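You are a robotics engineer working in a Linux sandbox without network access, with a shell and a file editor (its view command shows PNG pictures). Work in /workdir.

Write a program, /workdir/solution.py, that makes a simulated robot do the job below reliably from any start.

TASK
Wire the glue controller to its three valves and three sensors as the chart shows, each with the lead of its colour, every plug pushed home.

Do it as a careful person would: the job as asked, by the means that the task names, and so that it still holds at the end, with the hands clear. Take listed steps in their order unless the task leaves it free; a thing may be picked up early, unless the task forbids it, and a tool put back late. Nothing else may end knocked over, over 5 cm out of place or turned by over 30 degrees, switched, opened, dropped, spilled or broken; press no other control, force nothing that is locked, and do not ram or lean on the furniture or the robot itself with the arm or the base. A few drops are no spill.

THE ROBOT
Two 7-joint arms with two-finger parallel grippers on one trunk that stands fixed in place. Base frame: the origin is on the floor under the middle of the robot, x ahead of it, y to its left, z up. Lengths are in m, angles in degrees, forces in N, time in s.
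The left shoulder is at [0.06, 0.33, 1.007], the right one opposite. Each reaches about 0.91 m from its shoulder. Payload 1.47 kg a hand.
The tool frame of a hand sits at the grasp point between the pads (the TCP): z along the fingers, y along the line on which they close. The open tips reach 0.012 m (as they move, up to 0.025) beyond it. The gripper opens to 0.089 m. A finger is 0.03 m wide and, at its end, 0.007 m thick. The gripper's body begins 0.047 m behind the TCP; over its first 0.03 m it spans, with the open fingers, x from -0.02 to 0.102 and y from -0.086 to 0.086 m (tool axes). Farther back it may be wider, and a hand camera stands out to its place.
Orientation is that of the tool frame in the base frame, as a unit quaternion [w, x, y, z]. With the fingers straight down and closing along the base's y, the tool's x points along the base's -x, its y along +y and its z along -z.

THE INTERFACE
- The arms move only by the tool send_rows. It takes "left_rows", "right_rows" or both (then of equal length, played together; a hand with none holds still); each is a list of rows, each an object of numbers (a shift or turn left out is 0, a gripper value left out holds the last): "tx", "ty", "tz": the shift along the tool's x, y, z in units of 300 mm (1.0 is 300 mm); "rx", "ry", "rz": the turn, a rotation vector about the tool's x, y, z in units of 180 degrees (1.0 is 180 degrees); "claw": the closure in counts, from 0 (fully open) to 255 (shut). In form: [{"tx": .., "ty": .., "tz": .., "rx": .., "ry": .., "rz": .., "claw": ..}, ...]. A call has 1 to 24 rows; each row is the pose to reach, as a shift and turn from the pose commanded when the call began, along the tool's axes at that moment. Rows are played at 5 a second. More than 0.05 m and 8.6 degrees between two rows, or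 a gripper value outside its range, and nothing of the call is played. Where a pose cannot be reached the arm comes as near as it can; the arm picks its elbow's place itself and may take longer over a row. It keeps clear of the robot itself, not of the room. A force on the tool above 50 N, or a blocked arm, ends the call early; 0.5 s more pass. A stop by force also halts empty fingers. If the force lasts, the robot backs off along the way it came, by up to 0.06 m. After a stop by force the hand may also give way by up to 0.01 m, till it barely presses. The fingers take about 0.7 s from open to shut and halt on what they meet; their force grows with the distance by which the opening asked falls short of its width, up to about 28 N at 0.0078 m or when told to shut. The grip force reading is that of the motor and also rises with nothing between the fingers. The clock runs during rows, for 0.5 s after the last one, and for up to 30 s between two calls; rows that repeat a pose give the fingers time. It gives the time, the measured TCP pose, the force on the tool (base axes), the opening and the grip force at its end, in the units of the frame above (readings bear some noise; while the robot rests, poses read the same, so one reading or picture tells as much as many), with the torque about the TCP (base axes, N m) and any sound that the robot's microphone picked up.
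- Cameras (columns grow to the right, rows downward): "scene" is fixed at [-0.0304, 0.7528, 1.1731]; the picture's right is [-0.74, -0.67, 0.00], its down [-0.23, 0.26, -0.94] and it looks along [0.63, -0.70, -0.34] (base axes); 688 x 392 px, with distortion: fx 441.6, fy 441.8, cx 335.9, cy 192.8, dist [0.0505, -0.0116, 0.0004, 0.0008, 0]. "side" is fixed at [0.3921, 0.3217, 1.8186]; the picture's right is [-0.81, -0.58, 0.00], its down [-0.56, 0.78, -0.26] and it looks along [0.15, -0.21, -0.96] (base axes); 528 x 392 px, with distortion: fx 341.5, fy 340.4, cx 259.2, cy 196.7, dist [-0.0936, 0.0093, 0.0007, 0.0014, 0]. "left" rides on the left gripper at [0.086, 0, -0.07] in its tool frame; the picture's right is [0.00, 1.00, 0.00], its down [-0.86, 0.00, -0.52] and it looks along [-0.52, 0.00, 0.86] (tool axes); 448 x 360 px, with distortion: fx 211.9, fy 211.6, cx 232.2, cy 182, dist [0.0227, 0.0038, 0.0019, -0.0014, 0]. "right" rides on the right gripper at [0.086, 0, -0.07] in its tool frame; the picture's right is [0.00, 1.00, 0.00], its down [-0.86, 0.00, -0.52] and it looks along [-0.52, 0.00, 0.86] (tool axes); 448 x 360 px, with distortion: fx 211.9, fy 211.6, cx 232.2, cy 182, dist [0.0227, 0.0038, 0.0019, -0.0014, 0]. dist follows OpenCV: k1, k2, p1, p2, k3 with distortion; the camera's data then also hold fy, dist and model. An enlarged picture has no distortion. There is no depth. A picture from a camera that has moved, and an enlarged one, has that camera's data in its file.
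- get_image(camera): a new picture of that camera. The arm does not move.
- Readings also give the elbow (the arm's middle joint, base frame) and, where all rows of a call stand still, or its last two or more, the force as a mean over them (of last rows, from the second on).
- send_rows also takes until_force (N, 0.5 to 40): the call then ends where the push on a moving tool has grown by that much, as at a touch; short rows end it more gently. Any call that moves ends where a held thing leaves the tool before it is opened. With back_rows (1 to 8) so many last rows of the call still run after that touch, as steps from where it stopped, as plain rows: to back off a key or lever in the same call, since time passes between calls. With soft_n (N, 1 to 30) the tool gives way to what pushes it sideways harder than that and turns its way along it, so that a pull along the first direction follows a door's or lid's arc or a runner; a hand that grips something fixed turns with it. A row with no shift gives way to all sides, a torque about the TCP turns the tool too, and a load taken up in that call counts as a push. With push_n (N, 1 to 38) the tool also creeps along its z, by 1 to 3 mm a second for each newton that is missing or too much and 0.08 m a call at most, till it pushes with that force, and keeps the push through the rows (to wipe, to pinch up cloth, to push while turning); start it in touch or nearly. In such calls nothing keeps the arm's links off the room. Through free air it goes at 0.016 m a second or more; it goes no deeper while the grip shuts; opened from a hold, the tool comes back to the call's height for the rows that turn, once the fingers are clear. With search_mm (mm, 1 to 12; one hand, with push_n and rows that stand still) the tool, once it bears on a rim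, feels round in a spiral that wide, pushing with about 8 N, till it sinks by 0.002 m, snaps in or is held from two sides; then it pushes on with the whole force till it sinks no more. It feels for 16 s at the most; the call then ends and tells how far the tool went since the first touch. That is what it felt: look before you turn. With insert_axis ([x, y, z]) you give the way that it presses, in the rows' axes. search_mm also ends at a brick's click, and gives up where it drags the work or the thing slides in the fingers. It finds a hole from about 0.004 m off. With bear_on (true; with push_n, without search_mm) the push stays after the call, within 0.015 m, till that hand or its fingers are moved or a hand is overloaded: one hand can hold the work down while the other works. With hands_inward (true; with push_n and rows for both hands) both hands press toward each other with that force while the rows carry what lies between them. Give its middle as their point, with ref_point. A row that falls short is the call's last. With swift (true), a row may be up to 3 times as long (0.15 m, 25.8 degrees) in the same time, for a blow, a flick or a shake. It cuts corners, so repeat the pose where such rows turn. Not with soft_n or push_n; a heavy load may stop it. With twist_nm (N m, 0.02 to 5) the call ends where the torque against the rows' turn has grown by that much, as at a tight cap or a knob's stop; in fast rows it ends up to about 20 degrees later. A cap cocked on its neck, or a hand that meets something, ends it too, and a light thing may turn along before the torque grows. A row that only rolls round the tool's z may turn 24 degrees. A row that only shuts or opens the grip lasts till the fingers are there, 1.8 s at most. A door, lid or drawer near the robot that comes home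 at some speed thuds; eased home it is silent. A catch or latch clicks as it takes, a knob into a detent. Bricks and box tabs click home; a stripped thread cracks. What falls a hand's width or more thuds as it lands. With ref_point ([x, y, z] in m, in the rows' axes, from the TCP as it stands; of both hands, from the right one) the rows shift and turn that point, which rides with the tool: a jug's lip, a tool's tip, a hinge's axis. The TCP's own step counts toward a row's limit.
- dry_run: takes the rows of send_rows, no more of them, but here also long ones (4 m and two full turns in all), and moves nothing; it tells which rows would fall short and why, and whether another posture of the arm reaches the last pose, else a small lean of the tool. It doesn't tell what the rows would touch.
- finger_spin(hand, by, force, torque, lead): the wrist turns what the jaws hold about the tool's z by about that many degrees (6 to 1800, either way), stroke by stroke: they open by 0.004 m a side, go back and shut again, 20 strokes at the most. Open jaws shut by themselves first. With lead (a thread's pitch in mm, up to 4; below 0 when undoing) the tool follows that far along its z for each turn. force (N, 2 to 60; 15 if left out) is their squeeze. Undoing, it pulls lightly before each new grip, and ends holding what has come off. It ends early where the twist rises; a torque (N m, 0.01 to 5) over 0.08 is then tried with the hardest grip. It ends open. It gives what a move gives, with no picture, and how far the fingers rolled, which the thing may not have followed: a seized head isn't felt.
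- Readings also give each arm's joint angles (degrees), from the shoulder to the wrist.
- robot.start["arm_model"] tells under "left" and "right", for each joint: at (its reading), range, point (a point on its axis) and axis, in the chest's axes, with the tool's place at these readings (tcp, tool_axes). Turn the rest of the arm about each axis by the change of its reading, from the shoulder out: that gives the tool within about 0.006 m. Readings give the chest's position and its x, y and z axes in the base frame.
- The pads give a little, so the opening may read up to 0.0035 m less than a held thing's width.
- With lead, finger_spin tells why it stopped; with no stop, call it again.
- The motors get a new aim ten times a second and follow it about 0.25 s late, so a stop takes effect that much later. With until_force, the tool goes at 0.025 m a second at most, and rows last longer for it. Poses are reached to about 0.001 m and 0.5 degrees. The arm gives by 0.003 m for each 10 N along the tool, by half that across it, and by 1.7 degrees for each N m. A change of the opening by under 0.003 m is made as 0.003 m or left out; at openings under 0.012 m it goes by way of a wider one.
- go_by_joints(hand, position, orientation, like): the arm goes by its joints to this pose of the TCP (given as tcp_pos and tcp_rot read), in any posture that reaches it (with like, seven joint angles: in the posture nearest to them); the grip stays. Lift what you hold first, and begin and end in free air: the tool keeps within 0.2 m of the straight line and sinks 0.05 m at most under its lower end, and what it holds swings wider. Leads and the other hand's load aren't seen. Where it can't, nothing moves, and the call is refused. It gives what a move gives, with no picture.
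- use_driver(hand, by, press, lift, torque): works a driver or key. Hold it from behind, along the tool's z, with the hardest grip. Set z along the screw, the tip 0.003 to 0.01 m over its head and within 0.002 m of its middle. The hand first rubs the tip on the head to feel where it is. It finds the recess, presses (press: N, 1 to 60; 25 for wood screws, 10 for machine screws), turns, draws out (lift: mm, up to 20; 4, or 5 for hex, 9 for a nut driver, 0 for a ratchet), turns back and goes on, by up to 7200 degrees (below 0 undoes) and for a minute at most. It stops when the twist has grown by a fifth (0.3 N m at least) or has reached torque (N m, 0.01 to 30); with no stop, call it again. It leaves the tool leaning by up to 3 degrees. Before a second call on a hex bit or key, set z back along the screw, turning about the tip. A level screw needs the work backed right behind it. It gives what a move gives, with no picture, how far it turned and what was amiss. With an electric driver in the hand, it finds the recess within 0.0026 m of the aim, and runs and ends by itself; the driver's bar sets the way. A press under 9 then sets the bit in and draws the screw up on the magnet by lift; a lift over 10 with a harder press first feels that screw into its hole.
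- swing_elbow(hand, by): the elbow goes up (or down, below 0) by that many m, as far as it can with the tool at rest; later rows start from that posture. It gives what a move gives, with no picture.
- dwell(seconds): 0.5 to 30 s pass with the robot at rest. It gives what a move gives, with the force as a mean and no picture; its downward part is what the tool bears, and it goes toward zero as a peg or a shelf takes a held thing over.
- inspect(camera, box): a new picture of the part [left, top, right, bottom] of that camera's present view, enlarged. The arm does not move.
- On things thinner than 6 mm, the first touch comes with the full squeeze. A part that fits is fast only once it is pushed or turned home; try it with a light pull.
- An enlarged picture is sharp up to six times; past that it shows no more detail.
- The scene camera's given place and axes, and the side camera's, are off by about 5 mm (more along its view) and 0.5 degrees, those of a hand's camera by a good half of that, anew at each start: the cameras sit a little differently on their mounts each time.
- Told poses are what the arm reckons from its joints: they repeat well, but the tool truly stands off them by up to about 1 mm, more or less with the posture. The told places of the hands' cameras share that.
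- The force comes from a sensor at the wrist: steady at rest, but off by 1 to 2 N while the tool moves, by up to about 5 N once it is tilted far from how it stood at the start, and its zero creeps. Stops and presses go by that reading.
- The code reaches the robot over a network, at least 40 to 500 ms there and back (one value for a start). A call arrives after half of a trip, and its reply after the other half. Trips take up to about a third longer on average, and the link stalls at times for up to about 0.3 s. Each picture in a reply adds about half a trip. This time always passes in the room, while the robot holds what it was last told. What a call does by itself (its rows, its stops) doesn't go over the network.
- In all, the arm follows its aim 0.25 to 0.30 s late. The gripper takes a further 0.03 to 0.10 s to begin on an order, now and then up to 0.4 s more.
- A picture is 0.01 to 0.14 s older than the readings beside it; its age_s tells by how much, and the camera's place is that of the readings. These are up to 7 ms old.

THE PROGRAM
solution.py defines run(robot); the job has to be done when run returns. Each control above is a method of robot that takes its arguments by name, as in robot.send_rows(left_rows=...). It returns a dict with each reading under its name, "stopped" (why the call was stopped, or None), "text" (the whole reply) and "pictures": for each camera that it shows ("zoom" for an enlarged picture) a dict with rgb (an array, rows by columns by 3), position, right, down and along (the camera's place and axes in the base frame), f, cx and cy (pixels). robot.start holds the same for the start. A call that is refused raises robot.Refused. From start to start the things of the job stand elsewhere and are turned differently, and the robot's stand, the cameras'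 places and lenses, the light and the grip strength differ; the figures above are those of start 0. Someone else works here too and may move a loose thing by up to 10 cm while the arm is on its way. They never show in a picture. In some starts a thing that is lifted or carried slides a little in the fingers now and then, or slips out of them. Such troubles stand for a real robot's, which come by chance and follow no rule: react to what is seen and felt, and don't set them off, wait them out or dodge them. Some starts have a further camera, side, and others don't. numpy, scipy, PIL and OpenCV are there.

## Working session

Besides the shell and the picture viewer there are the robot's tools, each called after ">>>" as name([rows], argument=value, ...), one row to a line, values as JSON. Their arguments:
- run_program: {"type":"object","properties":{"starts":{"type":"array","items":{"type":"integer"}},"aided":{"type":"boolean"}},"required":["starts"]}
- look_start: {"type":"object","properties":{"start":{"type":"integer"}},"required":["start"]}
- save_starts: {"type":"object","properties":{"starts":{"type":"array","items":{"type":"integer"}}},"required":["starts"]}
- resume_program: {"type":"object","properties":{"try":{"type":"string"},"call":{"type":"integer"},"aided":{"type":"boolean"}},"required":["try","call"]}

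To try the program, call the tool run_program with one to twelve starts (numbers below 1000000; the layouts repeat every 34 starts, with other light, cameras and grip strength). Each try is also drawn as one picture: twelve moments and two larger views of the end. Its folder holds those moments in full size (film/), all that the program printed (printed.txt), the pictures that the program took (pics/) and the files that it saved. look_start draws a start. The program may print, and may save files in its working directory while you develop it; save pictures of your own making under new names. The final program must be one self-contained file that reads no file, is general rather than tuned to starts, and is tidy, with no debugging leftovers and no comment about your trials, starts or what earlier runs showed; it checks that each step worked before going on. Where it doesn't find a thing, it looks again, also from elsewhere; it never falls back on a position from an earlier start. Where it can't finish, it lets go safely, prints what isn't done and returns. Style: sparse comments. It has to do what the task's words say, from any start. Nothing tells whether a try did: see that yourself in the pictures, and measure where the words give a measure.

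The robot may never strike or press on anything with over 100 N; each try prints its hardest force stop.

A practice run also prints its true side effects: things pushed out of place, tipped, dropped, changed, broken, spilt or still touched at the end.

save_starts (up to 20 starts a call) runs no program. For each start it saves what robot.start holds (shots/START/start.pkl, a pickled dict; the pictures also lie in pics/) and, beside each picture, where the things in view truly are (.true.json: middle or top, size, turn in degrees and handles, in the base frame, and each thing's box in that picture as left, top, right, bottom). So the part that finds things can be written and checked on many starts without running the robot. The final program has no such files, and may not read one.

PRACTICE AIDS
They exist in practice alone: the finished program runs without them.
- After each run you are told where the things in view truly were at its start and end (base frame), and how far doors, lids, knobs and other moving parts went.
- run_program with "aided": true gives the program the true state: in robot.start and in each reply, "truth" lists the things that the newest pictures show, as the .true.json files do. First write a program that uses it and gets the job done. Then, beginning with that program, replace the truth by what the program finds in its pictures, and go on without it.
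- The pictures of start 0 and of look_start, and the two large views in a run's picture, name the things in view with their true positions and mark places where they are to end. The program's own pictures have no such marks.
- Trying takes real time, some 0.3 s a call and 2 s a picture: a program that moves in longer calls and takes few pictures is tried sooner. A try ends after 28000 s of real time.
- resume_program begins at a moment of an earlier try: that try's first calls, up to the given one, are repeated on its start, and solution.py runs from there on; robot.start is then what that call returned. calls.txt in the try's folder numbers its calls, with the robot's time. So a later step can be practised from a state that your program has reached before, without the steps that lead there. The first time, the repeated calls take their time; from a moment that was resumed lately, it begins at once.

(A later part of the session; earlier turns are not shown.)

>>> run_program(starts=[222,223,224,225,226,227,228,229,230,231,232,233])

```text
start 222: the program ran to its end; ended at 1545 s after 813 calls; force stops 0; side effects: none; picture: runs/036_start222/film.png
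truly, at the start (base frame, m): red lead middle [0.511, -0.357, 0.743]; red plug middle [0.568, -0.243, 0.748], turned -121.0 degrees; red plug middle [0.607, -0.275, 0.748], turned -123.0 degrees; yellow lead middle [0.444, 0.355, 0.743]; yellow plug middle [0.434, 0.229, 0.748], turned -88.0 degrees; yellow plug middle [0.484, 0.235, 0.748], turned -86.0 degrees; blue lead middle [0.635, -0.016, 0.743]; blue plug middle [0.597, 0.105, 0.748], turned -83.0 degrees; blue plug middle [0.647, 0.11, 0.748], turned -80.0 degrees; white lead middle [0.45, -0.412, 0.744]; white plug middle [0.455, -0.285, 0.748], turned -44.0 degrees; white plug middle [0.503, -0.298, 0.748], turned -105.0 degrees; green lead middle [0.645, 0.307, 0.743]; green plug middle [0.58, 0.207, 0.748], turned -118.0 degrees; green plug middle [0.622, 0.179, 0.748], turned -127.0 degrees; black lead middle [0.491, 0.014, 0.743]
truly, at the end (base frame, m): red lead middle [0.574, 0.207, 0.773]; red plug middle [0.665, 0.075, 0.792], turned 124.0 degrees; red plug middle [0.665, 0.34, 0.792], turned -74.0 degrees; yellow lead middle [0.583, 0.145, 0.775]; yellow plug middle [0.665, 0.033, 0.792], turned -35.0 degrees; yellow plug middle [0.665, 0.26, 0.792], turned 32.0 degrees; blue lead middle [0.553, 0.087, 0.764]; blue plug middle [0.665, 0.18, 0.792], turned -115.0 degrees; blue plug middle [0.665, -0.009, 0.792], turned 70.0 degrees; white lead middle [0.572, -0.179, 0.771]; white plug middle [0.665, -0.24, 0.792], turned -49.0 degrees; white plug middle [0.665, -0.093, 0.792], turned -57.0 degrees; green lead middle [0.572, -0.177, 0.773]; green plug middle [0.665, -0.32, 0.792], turned -90.0 degrees; green plug middle [0.665, -0.051, 0.792], turned 90.0 degrees; black lead middle [0.584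, -0.269, 0.779]
All twelve plugs are home.

start 223: the program ran to its end; ended at 985 s after 603 calls; force stops 0; side effects: none; picture: runs/036_start223/film.png
truly, at the start (base frame, m): red lead middle [0.64, -0.405, 0.743]; red plug middle [0.578, -0.294, 0.748], turned -71.0 degrees; red plug middle [0.626, -0.279, 0.748], turned -67.0 degrees; yellow lead middle [0.504, 0.276, 0.743]; yellow plug middle [0.444, 0.165, 0.748], turned -112.0 degrees; yellow plug middle [0.492, 0.151, 0.748], turned -110.0 degrees; blue lead middle [0.608, -0.135, 0.743]; blue plug middle [0.577, -0.013, 0.748], turned -87.0 degrees; blue plug middle [0.627, -0.01, 0.748], turned -84.0 degrees; white lead middle [0.483, -0.44, 0.743]; white plug middle [0.465, -0.315, 0.748], turned -88.0 degrees; white plug middle [0.515, -0.318, 0.748], turned -92.0 degrees; green lead middle [0.616, 0.272, 0.743]; green plug middle [0.595, 0.147, 0.748], turned -83.0 degrees; green plug middle [0.645, 0.149, 0.748], turned -87.0 degrees; black lead middle [0.521, -0.075, 0.743]
truly, at the end (base frame, m): red lead middle [0.586, 0.156, 0.769]; red plug middle [0.665, 0.025, 0.792], turned 115.0 degrees; red plug middle [0.665, 0.29, 0.792], turned 33.0 degrees; yellow lead middle [0.565, 0.1, 0.772]; yellow plug middle [0.665, 0.21, 0.792], turned -90.0 degrees; yellow plug middle [0.665, -0.017, 0.792], turned -151.0 degrees; blue lead middle [0.569, 0.035, 0.769]; blue plug middle [0.665, -0.059, 0.793], turned -177.0 degrees; blue plug middle [0.665, 0.13, 0.792], turned -109.0 degrees; white lead middle [0.556, -0.222, 0.774]; white plug middle [0.665, -0.29, 0.792], turned -124.0 degrees; white plug middle [0.665, -0.144, 0.793], turned 157.0 degrees;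 green lead middle [0.581, -0.233, 0.773]; green plug middle [0.665, -0.101, 0.792], turned -176.0 degrees; green plug middle [0.665, -0.37, 0.792], turned 69.0 degrees; black lead middle [0.566, -0.318, 0.767]
All twelve plugs are home.

start 224: the program ran to its end; ended at 1421 s after 677 calls; force stops 0; side effects: none; picture: runs/036_start224/film.png
truly, at the start (base frame, m): red lead middle [0.488, -0.272, 0.745]; red plug middle [0.467, -0.155, 0.751], turned -118.0 degrees; red plug middle [0.518, -0.142, 0.748], turned -18.0 degrees; yellow lead middle [0.377, 0.379, 0.743]; yellow plug middle [0.361, 0.254, 0.748], turned 94.0 degrees; yellow plug middle [0.411, 0.257, 0.748], turned -90.0 degrees; blue lead middle [0.469, -0.083, 0.743]; blue plug middle [0.438, 0.04, 0.748], turned -85.0 degrees; blue plug middle [0.488, 0.042, 0.748], turned -83.0 degrees; white lead middle [0.423, -0.268, 0.744]; white plug middle [0.374, -0.148, 0.748], turned 5.0 degrees; white plug middle [0.421, -0.145, 0.748], turned -22.0 degrees; green lead middle [0.54, 0.393, 0.743]; green plug middle [0.483, 0.282, 0.748], turned -106.0 degrees; green plug middle [0.53, 0.265, 0.748], turned -109.0 degrees; black lead middle [0.365, 0.184, 0.743]
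truly, at the end (base frame, m): red lead middle [0.472, 0.311, 0.772]; red plug middle [0.565, 0.175, 0.792], turned 171.0 degrees; red plug middle [0.565, 0.44, 0.792], turned 90.0 degrees; yellow lead middle [0.466, 0.25, 0.772]; yellow plug middle [0.565, 0.36, 0.792], turned -90.0 degrees; yellow plug middle [0.565, 0.133, 0.793], turned -20.0 degrees; blue lead middle [0.459, 0.187, 0.773]; blue plug middle [0.565, 0.091, 0.792], turned 123.0 degrees; blue plug middle [0.565, 0.28, 0.792], turned 90.0 degrees; white lead middle [0.458, -0.068, 0.772]; white plug middle [0.565, -0.14, 0.792], turned -141.0 degrees; white plug middle [0.565, 0.007, 0.793], turned -146.0 degrees; green lead middle [0.493, -0.094, 0.775]; green plug middle [0.565, 0.049, 0.792], turned 17.0 degrees; green plug middle [0.565, -0.22, 0.791], turned -135.0 degrees; black lead middle [0.48, -0.187, 0.797]
All twelve plugs are home.

start 225: the program ran to its end; ended at 1381 s after 618 calls; force stops 0; side effects: none; picture: runs/036_start225/film.png
truly, at the start (base frame, m): red lead middle [0.448, -0.426, 0.744]; red plug middle [0.436, -0.302, 0.748], turned -94.0 degrees; red plug middle [0.485, -0.304, 0.748], turned 113.0 degrees; yellow lead middle [0.427, 0.323, 0.743]; yellow plug middle [0.37, 0.21, 0.748], turned -110.0 degrees; yellow plug middle [0.419, 0.197, 0.748], turned -126.0 degrees; blue lead middle [0.492, -0.225, 0.743]; blue plug middle [0.45, -0.145, 0.748], turned -83.0 degrees; blue plug middle [0.494, -0.12, 0.748], turned -66.0 degrees; white lead middle [0.39, -0.452, 0.744]; white plug middle [0.344, -0.33, 0.748], turned -60.0 degrees; white plug middle [0.395, -0.33, 0.748], turned -78.0 degrees; green lead middle [0.443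, 0.241, 0.75]; green plug middle [0.432, 0.119, 0.748], turned -102.0 degrees; green plug middle [0.481, 0.123, 0.748], turned -87.0 degrees; black lead middle [0.379, -0.021, 0.743]
truly, at the end (base frame, m): red lead middle [0.474, 0.156, 0.774]; red plug middle [0.565, 0.025, 0.793], turned -168.0 degrees; red plug middle [0.565, 0.29, 0.792], turned 141.0 degrees; yellow lead middle [0.479, 0.096, 0.77]; yellow plug middle [0.565, 0.21, 0.792], turned 37.0 degrees; yellow plug middle [0.565, -0.017, 0.793], turned 21.0 degrees; blue lead middle [0.501, -0.022, 0.776]; blue plug middle [0.565, -0.059, 0.792], turned -87.0 degrees; blue plug middle [0.565, 0.13, 0.792], turned 45.0 degrees; white lead middle [0.463, -0.22, 0.773]; white plug middle [0.565, -0.144, 0.792], turned -41.0 degrees; white plug middle [0.565, -0.29, 0.792], turned 68.0 degrees; green lead middle [0.499, -0.208, 0.776]; green plug middle [0.565, -0.37, 0.792], turned 114.0 degrees; green plug middle [0.565, -0.101, 0.792], turned 51.0 degrees; black lead middle [0.485, -0.315, 0.775]
The green lead slipped out of the fingers; looking for it again.
All twelve plugs are home.

start 226: the program ran to its end; ended at 1288 s after 688 calls; force stops 0; side effects: none; picture: runs/036_start226/film.png
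truly, at the start (base frame, m): red lead middle [0.475, -0.483, 0.745]; red plug middle [0.522, -0.366, 0.748], turned -159.0 degrees; red plug middle [0.568, -0.395, 0.748], turned -180.0 degrees; yellow lead middle [0.423, 0.22, 0.743]; yellow plug middle [0.383, 0.1, 0.748], turned -103.0 degrees; yellow plug middle [0.433, 0.094, 0.748], turned -100.0 degrees; blue lead middle [0.58, -0.288, 0.743]; blue plug middle [0.51, -0.183, 0.748], turned -66.0 degrees; blue plug middle [0.556, -0.164, 0.748], turned -64.0 degrees; white lead middle [0.469, -0.47, 0.745]; white plug middle [0.421, -0.351, 0.748], turned -11.0 degrees; white plug middle [0.475, -0.344, 0.748], turned 99.0 degrees; green lead middle [0.581, 0.205, 0.743]; green plug middle [0.499, 0.112, 0.748], turned -122.0 degrees; green plug middle [0.54, 0.083, 0.748], turned -125.0 degrees; black lead middle [0.43, -0.077, 0.743]
truly, at the end (base frame, m): red lead middle [0.525, 0.106, 0.773]; red plug middle [0.615, -0.025, 0.793], turned -173.0 degrees; red plug middle [0.615, 0.24, 0.792], turned 127.0 degrees; yellow lead middle [0.508, 0.048, 0.77]; yellow plug middle [0.615, -0.067, 0.792], turned -11.0 degrees; yellow plug middle [0.615, 0.16, 0.793], turned -13.0 degrees; blue lead middle [0.521, -0.016, 0.767]; blue plug middle [0.615, -0.109, 0.793], turned 171.0 degrees; blue plug middle [0.615, 0.08, 0.792], turned 104.0 degrees; white lead middle [0.513, -0.264, 0.784]; white plug middle [0.615, -0.34, 0.793], turned -18.0 degrees; white plug middle [0.615, -0.193, 0.793], turned 90.0 degrees; green lead middle [0.531, -0.286, 0.778]; green plug middle [0.615, -0.151, 0.792], turned -97.0 degrees; green plug middle [0.615, -0.42, 0.793], turned 29.0 degrees; black lead middle [0.516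, -0.365, 0.765]
All twelve plugs are home.

start 227: the program ran to its end; ended at 1105 s after 632 calls; force stops 0; side effects: none; picture: runs/036_start227/film.png
truly, at the start (base frame, m): red lead middle [0.637, -0.337, 0.743]; red plug middle [0.562, -0.241, 0.748], turned -54.0 degrees; red plug middle [0.603, -0.212, 0.748], turned 74.0 degrees; yellow lead middle [0.493, 0.314, 0.743]; yellow plug middle [0.466, 0.191, 0.748], turned -96.0 degrees; yellow plug middle [0.516, 0.19, 0.748], turned -94.0 degrees; blue lead middle [0.618, -0.202, 0.744]; blue plug middle [0.583, -0.085, 0.748], turned -77.0 degrees; blue plug middle [0.632, -0.074, 0.748], turned -77.0 degrees; white lead middle [0.483, -0.321, 0.743]; white plug middle [0.438, -0.202, 0.748], turned -75.0 degrees; white plug middle [0.488, -0.194, 0.748], turned -80.0 degrees; green lead middle [0.637, 0.282, 0.743]; green plug middle [0.594, 0.163, 0.748], turned -93.0 degrees; green plug middle [0.643, 0.156, 0.748], turned -98.0 degrees; black lead middle [0.477, 0.072, 0.743]
truly, at the end (base frame, m): red lead middle [0.565, 0.203, 0.77]; red plug middle [0.665, 0.34, 0.792], turned 174.0 degrees; red plug middle [0.665, 0.075, 0.793], turned -90.0 degrees; yellow lead middle [0.58, 0.146, 0.767]; yellow plug middle [0.665, 0.26, 0.792], turned -82.0 degrees; yellow plug middle [0.665, 0.033, 0.792], turned -100.0 degrees; blue lead middle [0.553, 0.085, 0.772]; blue plug middle [0.665, -0.009, 0.792], turned 91.0 degrees; blue plug middle [0.665, 0.18, 0.792], turned -84.0 degrees; white lead middle [0.557, -0.171, 0.774]; white plug middle [0.665, -0.24, 0.792], turned -127.0 degrees; white plug middle [0.665, -0.093, 0.793], turned -172.0 degrees; green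 lead middle [0.589, -0.186, 0.772]; green plug middle [0.665, -0.051, 0.792], turned 168.0 degrees; green plug middle [0.665, -0.32, 0.792], turned -71.0 degrees; black lead middle [0.567, -0.26, 0.764]
All twelve plugs are home.

start 228: the program ran to its end; ended at 1093 s after 629 calls; force stops 0; side effects: none; picture: runs/036_start228/film.png
truly, at the start (base frame, m): red lead middle [0.617, -0.398, 0.743]; red plug middle [0.546, -0.292, 0.748], turned -66.0 degrees; red plug middle [0.592, -0.273, 0.748], turned -62.0 degrees; yellow lead middle [0.492, 0.293, 0.744]; yellow plug middle [0.442, 0.176, 0.748], turned -4.0 degrees; yellow plug middle [0.491, 0.169, 0.748], turned -44.0 degrees; blue lead middle [0.609, -0.033, 0.743]; blue plug middle [0.535, 0.07, 0.748], turned -65.0 degrees; blue plug middle [0.581, 0.09, 0.748], turned -62.0 degrees; white lead middle [0.499, -0.315, 0.743]; white plug middle [0.485, -0.192, 0.748], turned -85.0 degrees; white plug middle [0.535, -0.192, 0.748], turned -88.0 degrees; green lead middle [0.535, 0.319, 0.744]; green plug middle [0.559, 0.186, 0.748], turned -69.0 degrees; green plug middle [0.603, 0.224, 0.748], turned -60.0 degrees; black lead middle [0.42, 0.059, 0.743]
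truly, at the end (base frame, m): red lead middle [0.584, 0.206, 0.775]; red plug middle [0.665, 0.075, 0.792], turned -14.0 degrees; red plug middle [0.665, 0.34, 0.793], turned 178.0 degrees; yellow lead middle [0.581, 0.15, 0.796]; yellow plug middle [0.665, 0.26, 0.792], turned 112.0 degrees; yellow plug middle [0.665, 0.033, 0.792], turned 90.0 degrees; blue lead middle [0.56, 0.09, 0.774]; blue plug middle [0.665, -0.009, 0.792], turned -22.0 degrees; blue plug middle [0.665, 0.18, 0.792], turned 90.0 degrees; white lead middle [0.566, -0.159, 0.764]; white plug middle [0.665, -0.093, 0.792], turned -137.0 degrees; white plug middle [0.665, -0.24, 0.792], turned -50.0 degrees; green lead middle [0.593, -0.186, 0.776]; green plug middle [0.665, -0.32, 0.792], turned -90.0 degrees; green plug middle [0.665, -0.051, 0.792], turned 3.0 degrees; black lead middle [0.572, -0.271, 0.774]
All twelve plugs are home.

start 229: the program ran to its end; ended at 953 s after 565 calls; force stops 0; side effects: none; picture: runs/036_start229/film.png
truly, at the start (base frame, m): red lead middle [0.458, -0.369, 0.743]; red plug middle [0.449, -0.243, 0.748], turned -96.0 degrees; red plug middle [0.498, -0.249, 0.748], turned -92.0 degrees; yellow lead middle [0.365, 0.384, 0.744]; yellow plug middle [0.333, 0.264, 0.748], turned -120.0 degrees; yellow plug middle [0.37, 0.258, 0.748], turned -96.0 degrees; blue lead middle [0.501, -0.023, 0.743]; blue plug middle [0.504, 0.104, 0.748], turned -102.0 degrees; blue plug middle [0.553, 0.092, 0.748], turned -99.0 degrees; white lead middle [0.398, -0.261, 0.743]; white plug middle [0.386, -0.135, 0.748], turned -90.0 degrees; white plug middle [0.436, -0.14, 0.748], turned -95.0 degrees; green lead middle [0.446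, 0.305, 0.743]; green plug middle [0.486, 0.187, 0.748], turned -50.0 degrees; green plug middle [0.531, 0.21, 0.748], turned -50.0 degrees; black lead middle [0.334, 0.096, 0.743]
truly, at the end (base frame, m): red lead middle [0.472, 0.26, 0.769]; red plug middle [0.565, 0.125, 0.791], turned 40.0 degrees; red plug middle [0.565, 0.39, 0.792], turned 90.0 degrees; yellow lead middle [0.484, 0.194, 0.778]; yellow plug middle [0.565, 0.083, 0.793], turned -33.0 degrees; yellow plug middle [0.565, 0.31, 0.793], turned -12.0 degrees; blue lead middle [0.47, 0.136, 0.767]; blue plug middle [0.565, 0.041, 0.793], turned 153.0 degrees; blue plug middle [0.565, 0.23, 0.792], turned 162.0 degrees; white lead middle [0.448, -0.117, 0.765]; white plug middle [0.565, -0.044, 0.792], turned 129.0 degrees; white plug middle [0.565, -0.19, 0.792], turned -171.0 degrees; green lead middle [0.477, -0.136, 0.773]; green plug middle [0.565, -0.001, 0.793], turned 43.0 degrees; green plug middle [0.565, -0.27, 0.792], turned -151.0 degrees; black lead middle [0.471, -0.221, 0.778]
All twelve plugs are home.

start 230: the program ran to its end; ended at 1713 s after 771 calls; force stops 0; side effects: none; picture: runs/036_start230/film.png
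truly, at the start (base frame, m): red lead middle [0.469, -0.471, 0.743]; red plug middle [0.482, -0.345, 0.748], turned -106.0 degrees; red plug middle [0.53, -0.36, 0.748], turned -102.0 degrees; yellow lead middle [0.354, 0.259, 0.743]; yellow plug middle [0.353, 0.132, 0.748], turned -85.0 degrees; yellow plug middle [0.402, 0.142, 0.748], turned -83.0 degrees; blue lead middle [0.431, -0.178, 0.743]; blue plug middle [0.446, -0.049, 0.748], turned -126.0 degrees; blue plug middle [0.49, -0.072, 0.748], turned -116.0 degrees; white lead middle [0.302, -0.4, 0.741]; white plug middle [0.359, -0.287, 0.748], turned -91.0 degrees; white plug middle [0.398, -0.318, 0.748], turned -63.0 degrees; green lead middle [0.554, 0.253, 0.743]; green plug middle [0.498, 0.149, 0.748], turned -114.0 degrees; green plug middle [0.541, 0.123, 0.748], turned -129.0 degrees; black lead middle [0.3, -0.078, 0.741]
truly, at the end (base frame, m): red lead middle [0.474, 0.11, 0.77]; red plug middle [0.565, -0.026, 0.791], turned 35.0 degrees; red plug middle [0.565, 0.24, 0.792], turned 90.0 degrees; yellow lead middle [0.485, 0.046, 0.777]; yellow plug middle [0.565, -0.067, 0.793], turned 28.0 degrees; yellow plug middle [0.565, 0.16, 0.792], turned 28.0 degrees; blue lead middle [0.461, -0.018, 0.773]; blue plug middle [0.565, -0.109, 0.792], turned -90.0 degrees; blue plug middle [0.565, 0.08, 0.793], turned 175.0 degrees; white lead middle [0.465, -0.274, 0.769]; white plug middle [0.565, -0.193, 0.792], turned 155.0 degrees; white plug middle [0.565, -0.34, 0.792], turned 165.0 degrees; green lead middle [0.471, -0.276, 0.774]; green plug middle [0.565, -0.151, 0.793], turned 91.0 degrees; green plug middle [0.565, -0.42, 0.792], turned -78.0 degrees; black lead middle [0.478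, -0.367, 0.777]
All twelve plugs are home.

start 231: the program ran to its end; ended at 944 s after 573 calls; force stops 0; side effects: none; picture: runs/036_start231/film.png
truly, at the start (base frame, m): red lead middle [0.582, -0.385, 0.743]; red plug middle [0.539, -0.265, 0.748], turned -80.0 degrees; red plug middle [0.588, -0.258, 0.748], turned -76.0 degrees; yellow lead middle [0.449, 0.345, 0.743]; yellow plug middle [0.403, 0.227, 0.748], turned -105.0 degrees; yellow plug middle [0.453, 0.218, 0.748], turned -103.0 degrees; blue lead middle [0.471, -0.121, 0.743]; blue plug middle [0.496, 0.006, 0.748], turned -124.0 degrees; blue plug middle [0.539, -0.019, 0.748], turned -118.0 degrees; white lead middle [0.455, -0.37, 0.743]; white plug middle [0.398, -0.257, 0.748], turned -69.0 degrees; white plug middle [0.447, -0.244, 0.748], turned -74.0 degrees; green lead middle [0.503, 0.208, 0.743]; green plug middle [0.495, 0.08, 0.748], turned -72.0 degrees; green plug middle [0.543, 0.091, 0.748], turned -77.0 degrees; black lead middle [0.4, 0.007, 0.743]
truly, at the end (base frame, m): red lead middle [0.513, 0.198, 0.781]; red plug middle [0.615, 0.34, 0.793], turned -178.0 degrees; red plug middle [0.615, 0.075, 0.792], turned -91.0 degrees; yellow lead middle [0.521, 0.155, 0.773]; yellow plug middle [0.615, 0.26, 0.792], turned -90.0 degrees; yellow plug middle [0.615, 0.033, 0.792], turned -62.0 degrees; blue lead middle [0.521, 0.087, 0.766]; blue plug middle [0.615, -0.009, 0.792], turned -144.0 degrees; blue plug middle [0.615, 0.18, 0.791], turned -6.0 degrees; white lead middle [0.505, -0.173, 0.774]; white plug middle [0.615, -0.24, 0.792], turned -90.0 degrees; white plug middle [0.615, -0.093, 0.792], turned 174.0 degrees; green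 lead middle [0.536, -0.187, 0.774]; green plug middle [0.615, -0.051, 0.792], turned -10.0 degrees; green plug middle [0.615, -0.32, 0.792], turned -136.0 degrees; black lead middle [0.517, -0.26, 0.766]
All twelve plugs are home.

start 232: the program ran to its end; ended at 1170 s after 589 calls; force stops 0; side effects: none; picture: runs/036_start232/film.png
truly, at the start (base frame, m): red lead middle [0.59, -0.335, 0.743]; red plug middle [0.54, -0.218, 0.748], turned -77.0 degrees; red plug middle [0.589, -0.208, 0.748], turned -73.0 degrees; yellow lead middle [0.453, 0.345, 0.743]; yellow plug middle [0.44, 0.219, 0.748], turned -90.0 degrees; yellow plug middle [0.49, 0.225, 0.748], turned -87.0 degrees; blue lead middle [0.545, -0.028, 0.743]; blue plug middle [0.534, 0.098, 0.748], turned -96.0 degrees; blue plug middle [0.584, 0.093, 0.748], turned -93.0 degrees; white lead middle [0.499, -0.332, 0.743]; white plug middle [0.441, -0.219, 0.748], turned -69.0 degrees; white plug middle [0.489, -0.205, 0.748], turned -74.0 degrees; green lead middle [0.621, 0.295, 0.743]; green plug middle [0.551, 0.19, 0.748], turned -107.0 degrees; green plug middle [0.597, 0.171, 0.748], turned -111.0 degrees; black lead middle [0.468, 0.071, 0.743]
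truly, at the end (base frame, m): red lead middle [0.6, 0.206, 0.777]; red plug middle [0.665, 0.34, 0.793], turned 130.0 degrees; red plug middle [0.665, 0.075, 0.793], turned -179.0 degrees; yellow lead middle [0.56, 0.151, 0.777]; yellow plug middle [0.665, 0.26, 0.792], turned 107.0 degrees; yellow plug middle [0.665, 0.033, 0.793], turned -28.0 degrees; blue lead middle [0.569, 0.085, 0.769]; blue plug middle [0.665, -0.009, 0.792], turned 130.0 degrees; blue plug middle [0.665, 0.18, 0.793], turned 162.0 degrees; white lead middle [0.561, -0.164, 0.768]; white plug middle [0.665, -0.24, 0.792], turned -125.0 degrees; white plug middle [0.665, -0.093, 0.793], turned -177.0 degrees; green lead middle [0.583, -0.187, 0.775]; green plug middle [0.665, -0.051, 0.792], turned 16.0 degrees; green plug middle [0.665, -0.32, 0.793], turned -34.0 degrees; black lead middle [0.566, -0.258, 0.768]
All twelve plugs are home.

start 233: the program ran to its end; ended at 1021 s after 602 calls; force stops 0; side effects: none; picture: runs/036_start233/film.png
truly, at the start (base frame, m): red lead middle [0.555, -0.438, 0.745]; red plug middle [0.499, -0.329, 0.748], turned -68.0 degrees; red plug middle [0.545, -0.31, 0.748], turned -67.0 degrees; yellow lead middle [0.36, 0.321, 0.744]; yellow plug middle [0.335, 0.197, 0.748], turned -155.0 degrees; yellow plug middle [0.385, 0.198, 0.748], turned -121.0 degrees; blue lead middle [0.458, -0.08, 0.744]; blue plug middle [0.493, 0.045, 0.748], turned -138.0 degrees; blue plug middle [0.532, 0.014, 0.748], turned -122.0 degrees; white lead middle [0.429, -0.36, 0.743]; white plug middle [0.351, -0.26, 0.748], turned -58.0 degrees; white plug middle [0.396, -0.238, 0.748], turned -62.0 degrees; green lead middle [0.437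, 0.326, 0.744]; green plug middle [0.486, 0.21, 0.748], turned -19.0 degrees; green plug middle [0.528, 0.238, 0.748], turned -5.0 degrees; black lead middle [0.428, 0.057, 0.743]
truly, at the end (base frame, m): red lead middle [0.485, 0.202, 0.774]; red plug middle [0.565, 0.075, 0.792], turned 135.0 degrees; red plug middle [0.565, 0.34, 0.792], turned -138.0 degrees; yellow lead middle [0.458, 0.148, 0.767]; yellow plug middle [0.565, 0.033, 0.792], turned 44.0 degrees; yellow plug middle [0.565, 0.26, 0.793], turned 4.0 degrees; blue lead middle [0.48, 0.091, 0.767]; blue plug middle [0.565, 0.18, 0.792], turned 89.0 degrees; blue plug middle [0.565, -0.009, 0.792], turned -133.0 degrees; white lead middle [0.461, -0.164, 0.767]; white plug middle [0.565, -0.24, 0.793], turned 162.0 degrees; white plug middle [0.565, -0.093, 0.792], turned -52.0 degrees; green lead middle [0.491, -0.184, 0.77]; green plug middle [0.565, -0.051, 0.793], turned 56.0 degrees; green plug middle [0.565, -0.32, 0.792], turned -56.0 degrees; black lead middle [0.472, -0.273, 0.777]
The red lead slipped out of the fingers; looking for it again.
All twelve plugs are home.
```

```bash
cd /workdir; python3 dev/ends.py 036 /tmp/a.png; cmp solution.py runs/036_start233/solution.py && echo "solution.py is the tried file"; grep -n -i -E "dbg|debug|truth|open\(|pickle|import " solution.py; grep -n "#" solution.py
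```

```text
solution.py is the tried file
6:from contextlib import suppress
7:from dataclasses import dataclass, replace
8:from itertools import islice, permutations, product
10:import cv2
11:import numpy as np
12:from scipy.optimize import least_squares
13:from scipy.spatial.transform import Rotation
15:# The share of red, green and blue light that each colour takes from white paper.
20:# Rough place of each socket along the rig (left is positive); the true ones are measured.
27:CABLE, HANG = .41, .46  # a cable's length, and how far a lead hangs below the hand
28:DIAGONAL = .0225  # the widest that a plug can be between the fingers
```

View /tmp/a.png

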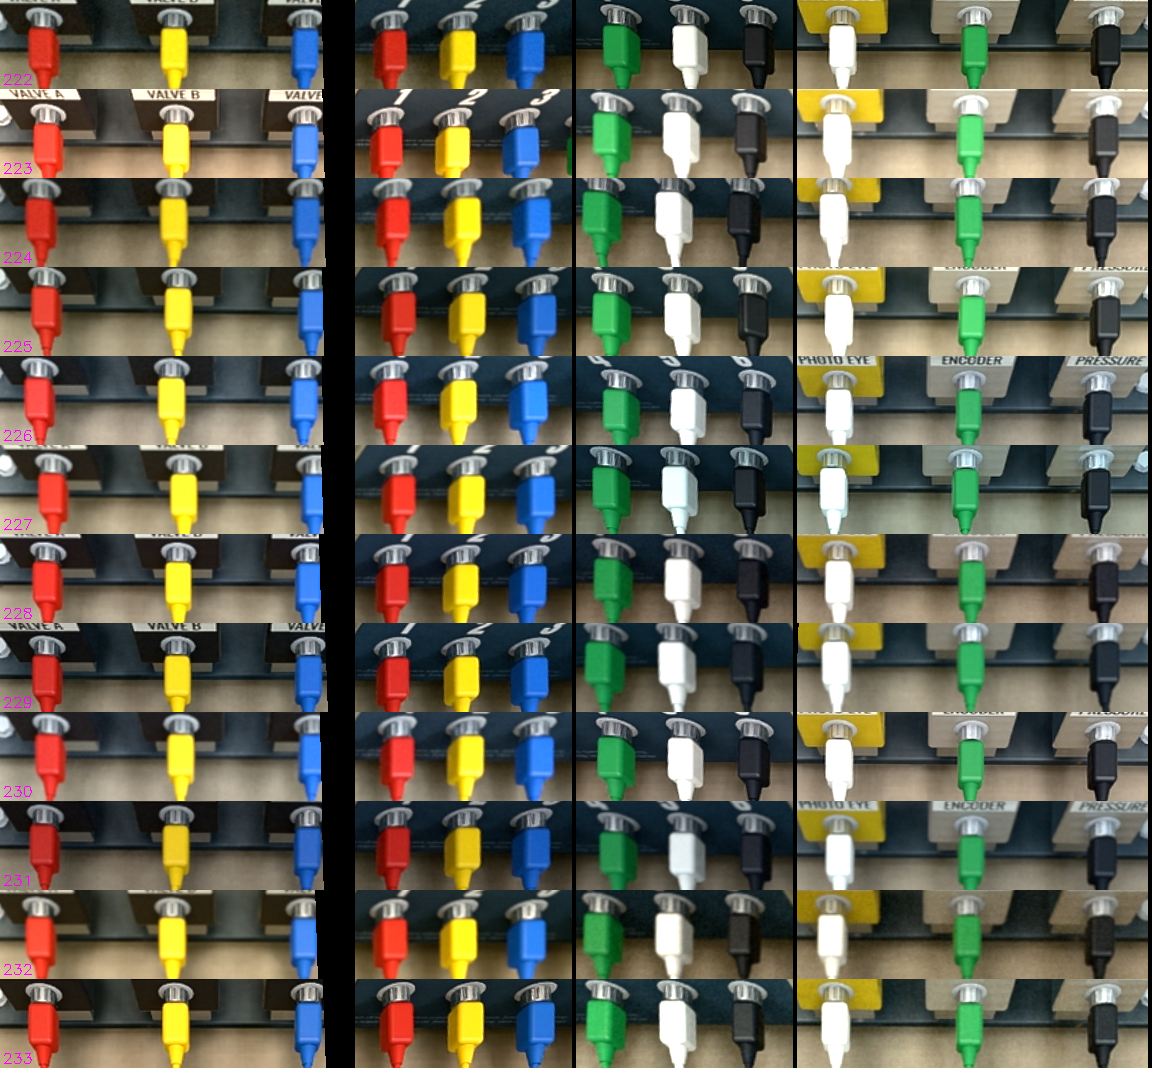

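```bash
cd /workdir && cmp solution.py old/v10/solution_final.py && echo same_as_final && ls -d runs/036_* | head -20 && python3 -m py_compile solution.py && echo compiles && wc -l solution.py && grep -nE "open\(|imwrite|imread|pickle|truth|np\.save|np\.load" solution.py; for f in $(find runs/036_* -name 'solution.py' | head -3); do cmp solution.py $f && echo "same as $f"; done
```

```text
same_as_final
runs/036_start222
runs/036_start223
runs/036_start224
runs/036_start225
runs/036_start226
runs/036_start227
runs/036_start228
runs/036_start229
runs/036_start230
runs/036_start231
runs/036_start232
runs/036_start233
compiles
1336 solution.py
same as runs/036_start222/solution.py
same as runs/036_start223/solution.py
same as runs/036_start224/solution.py
```

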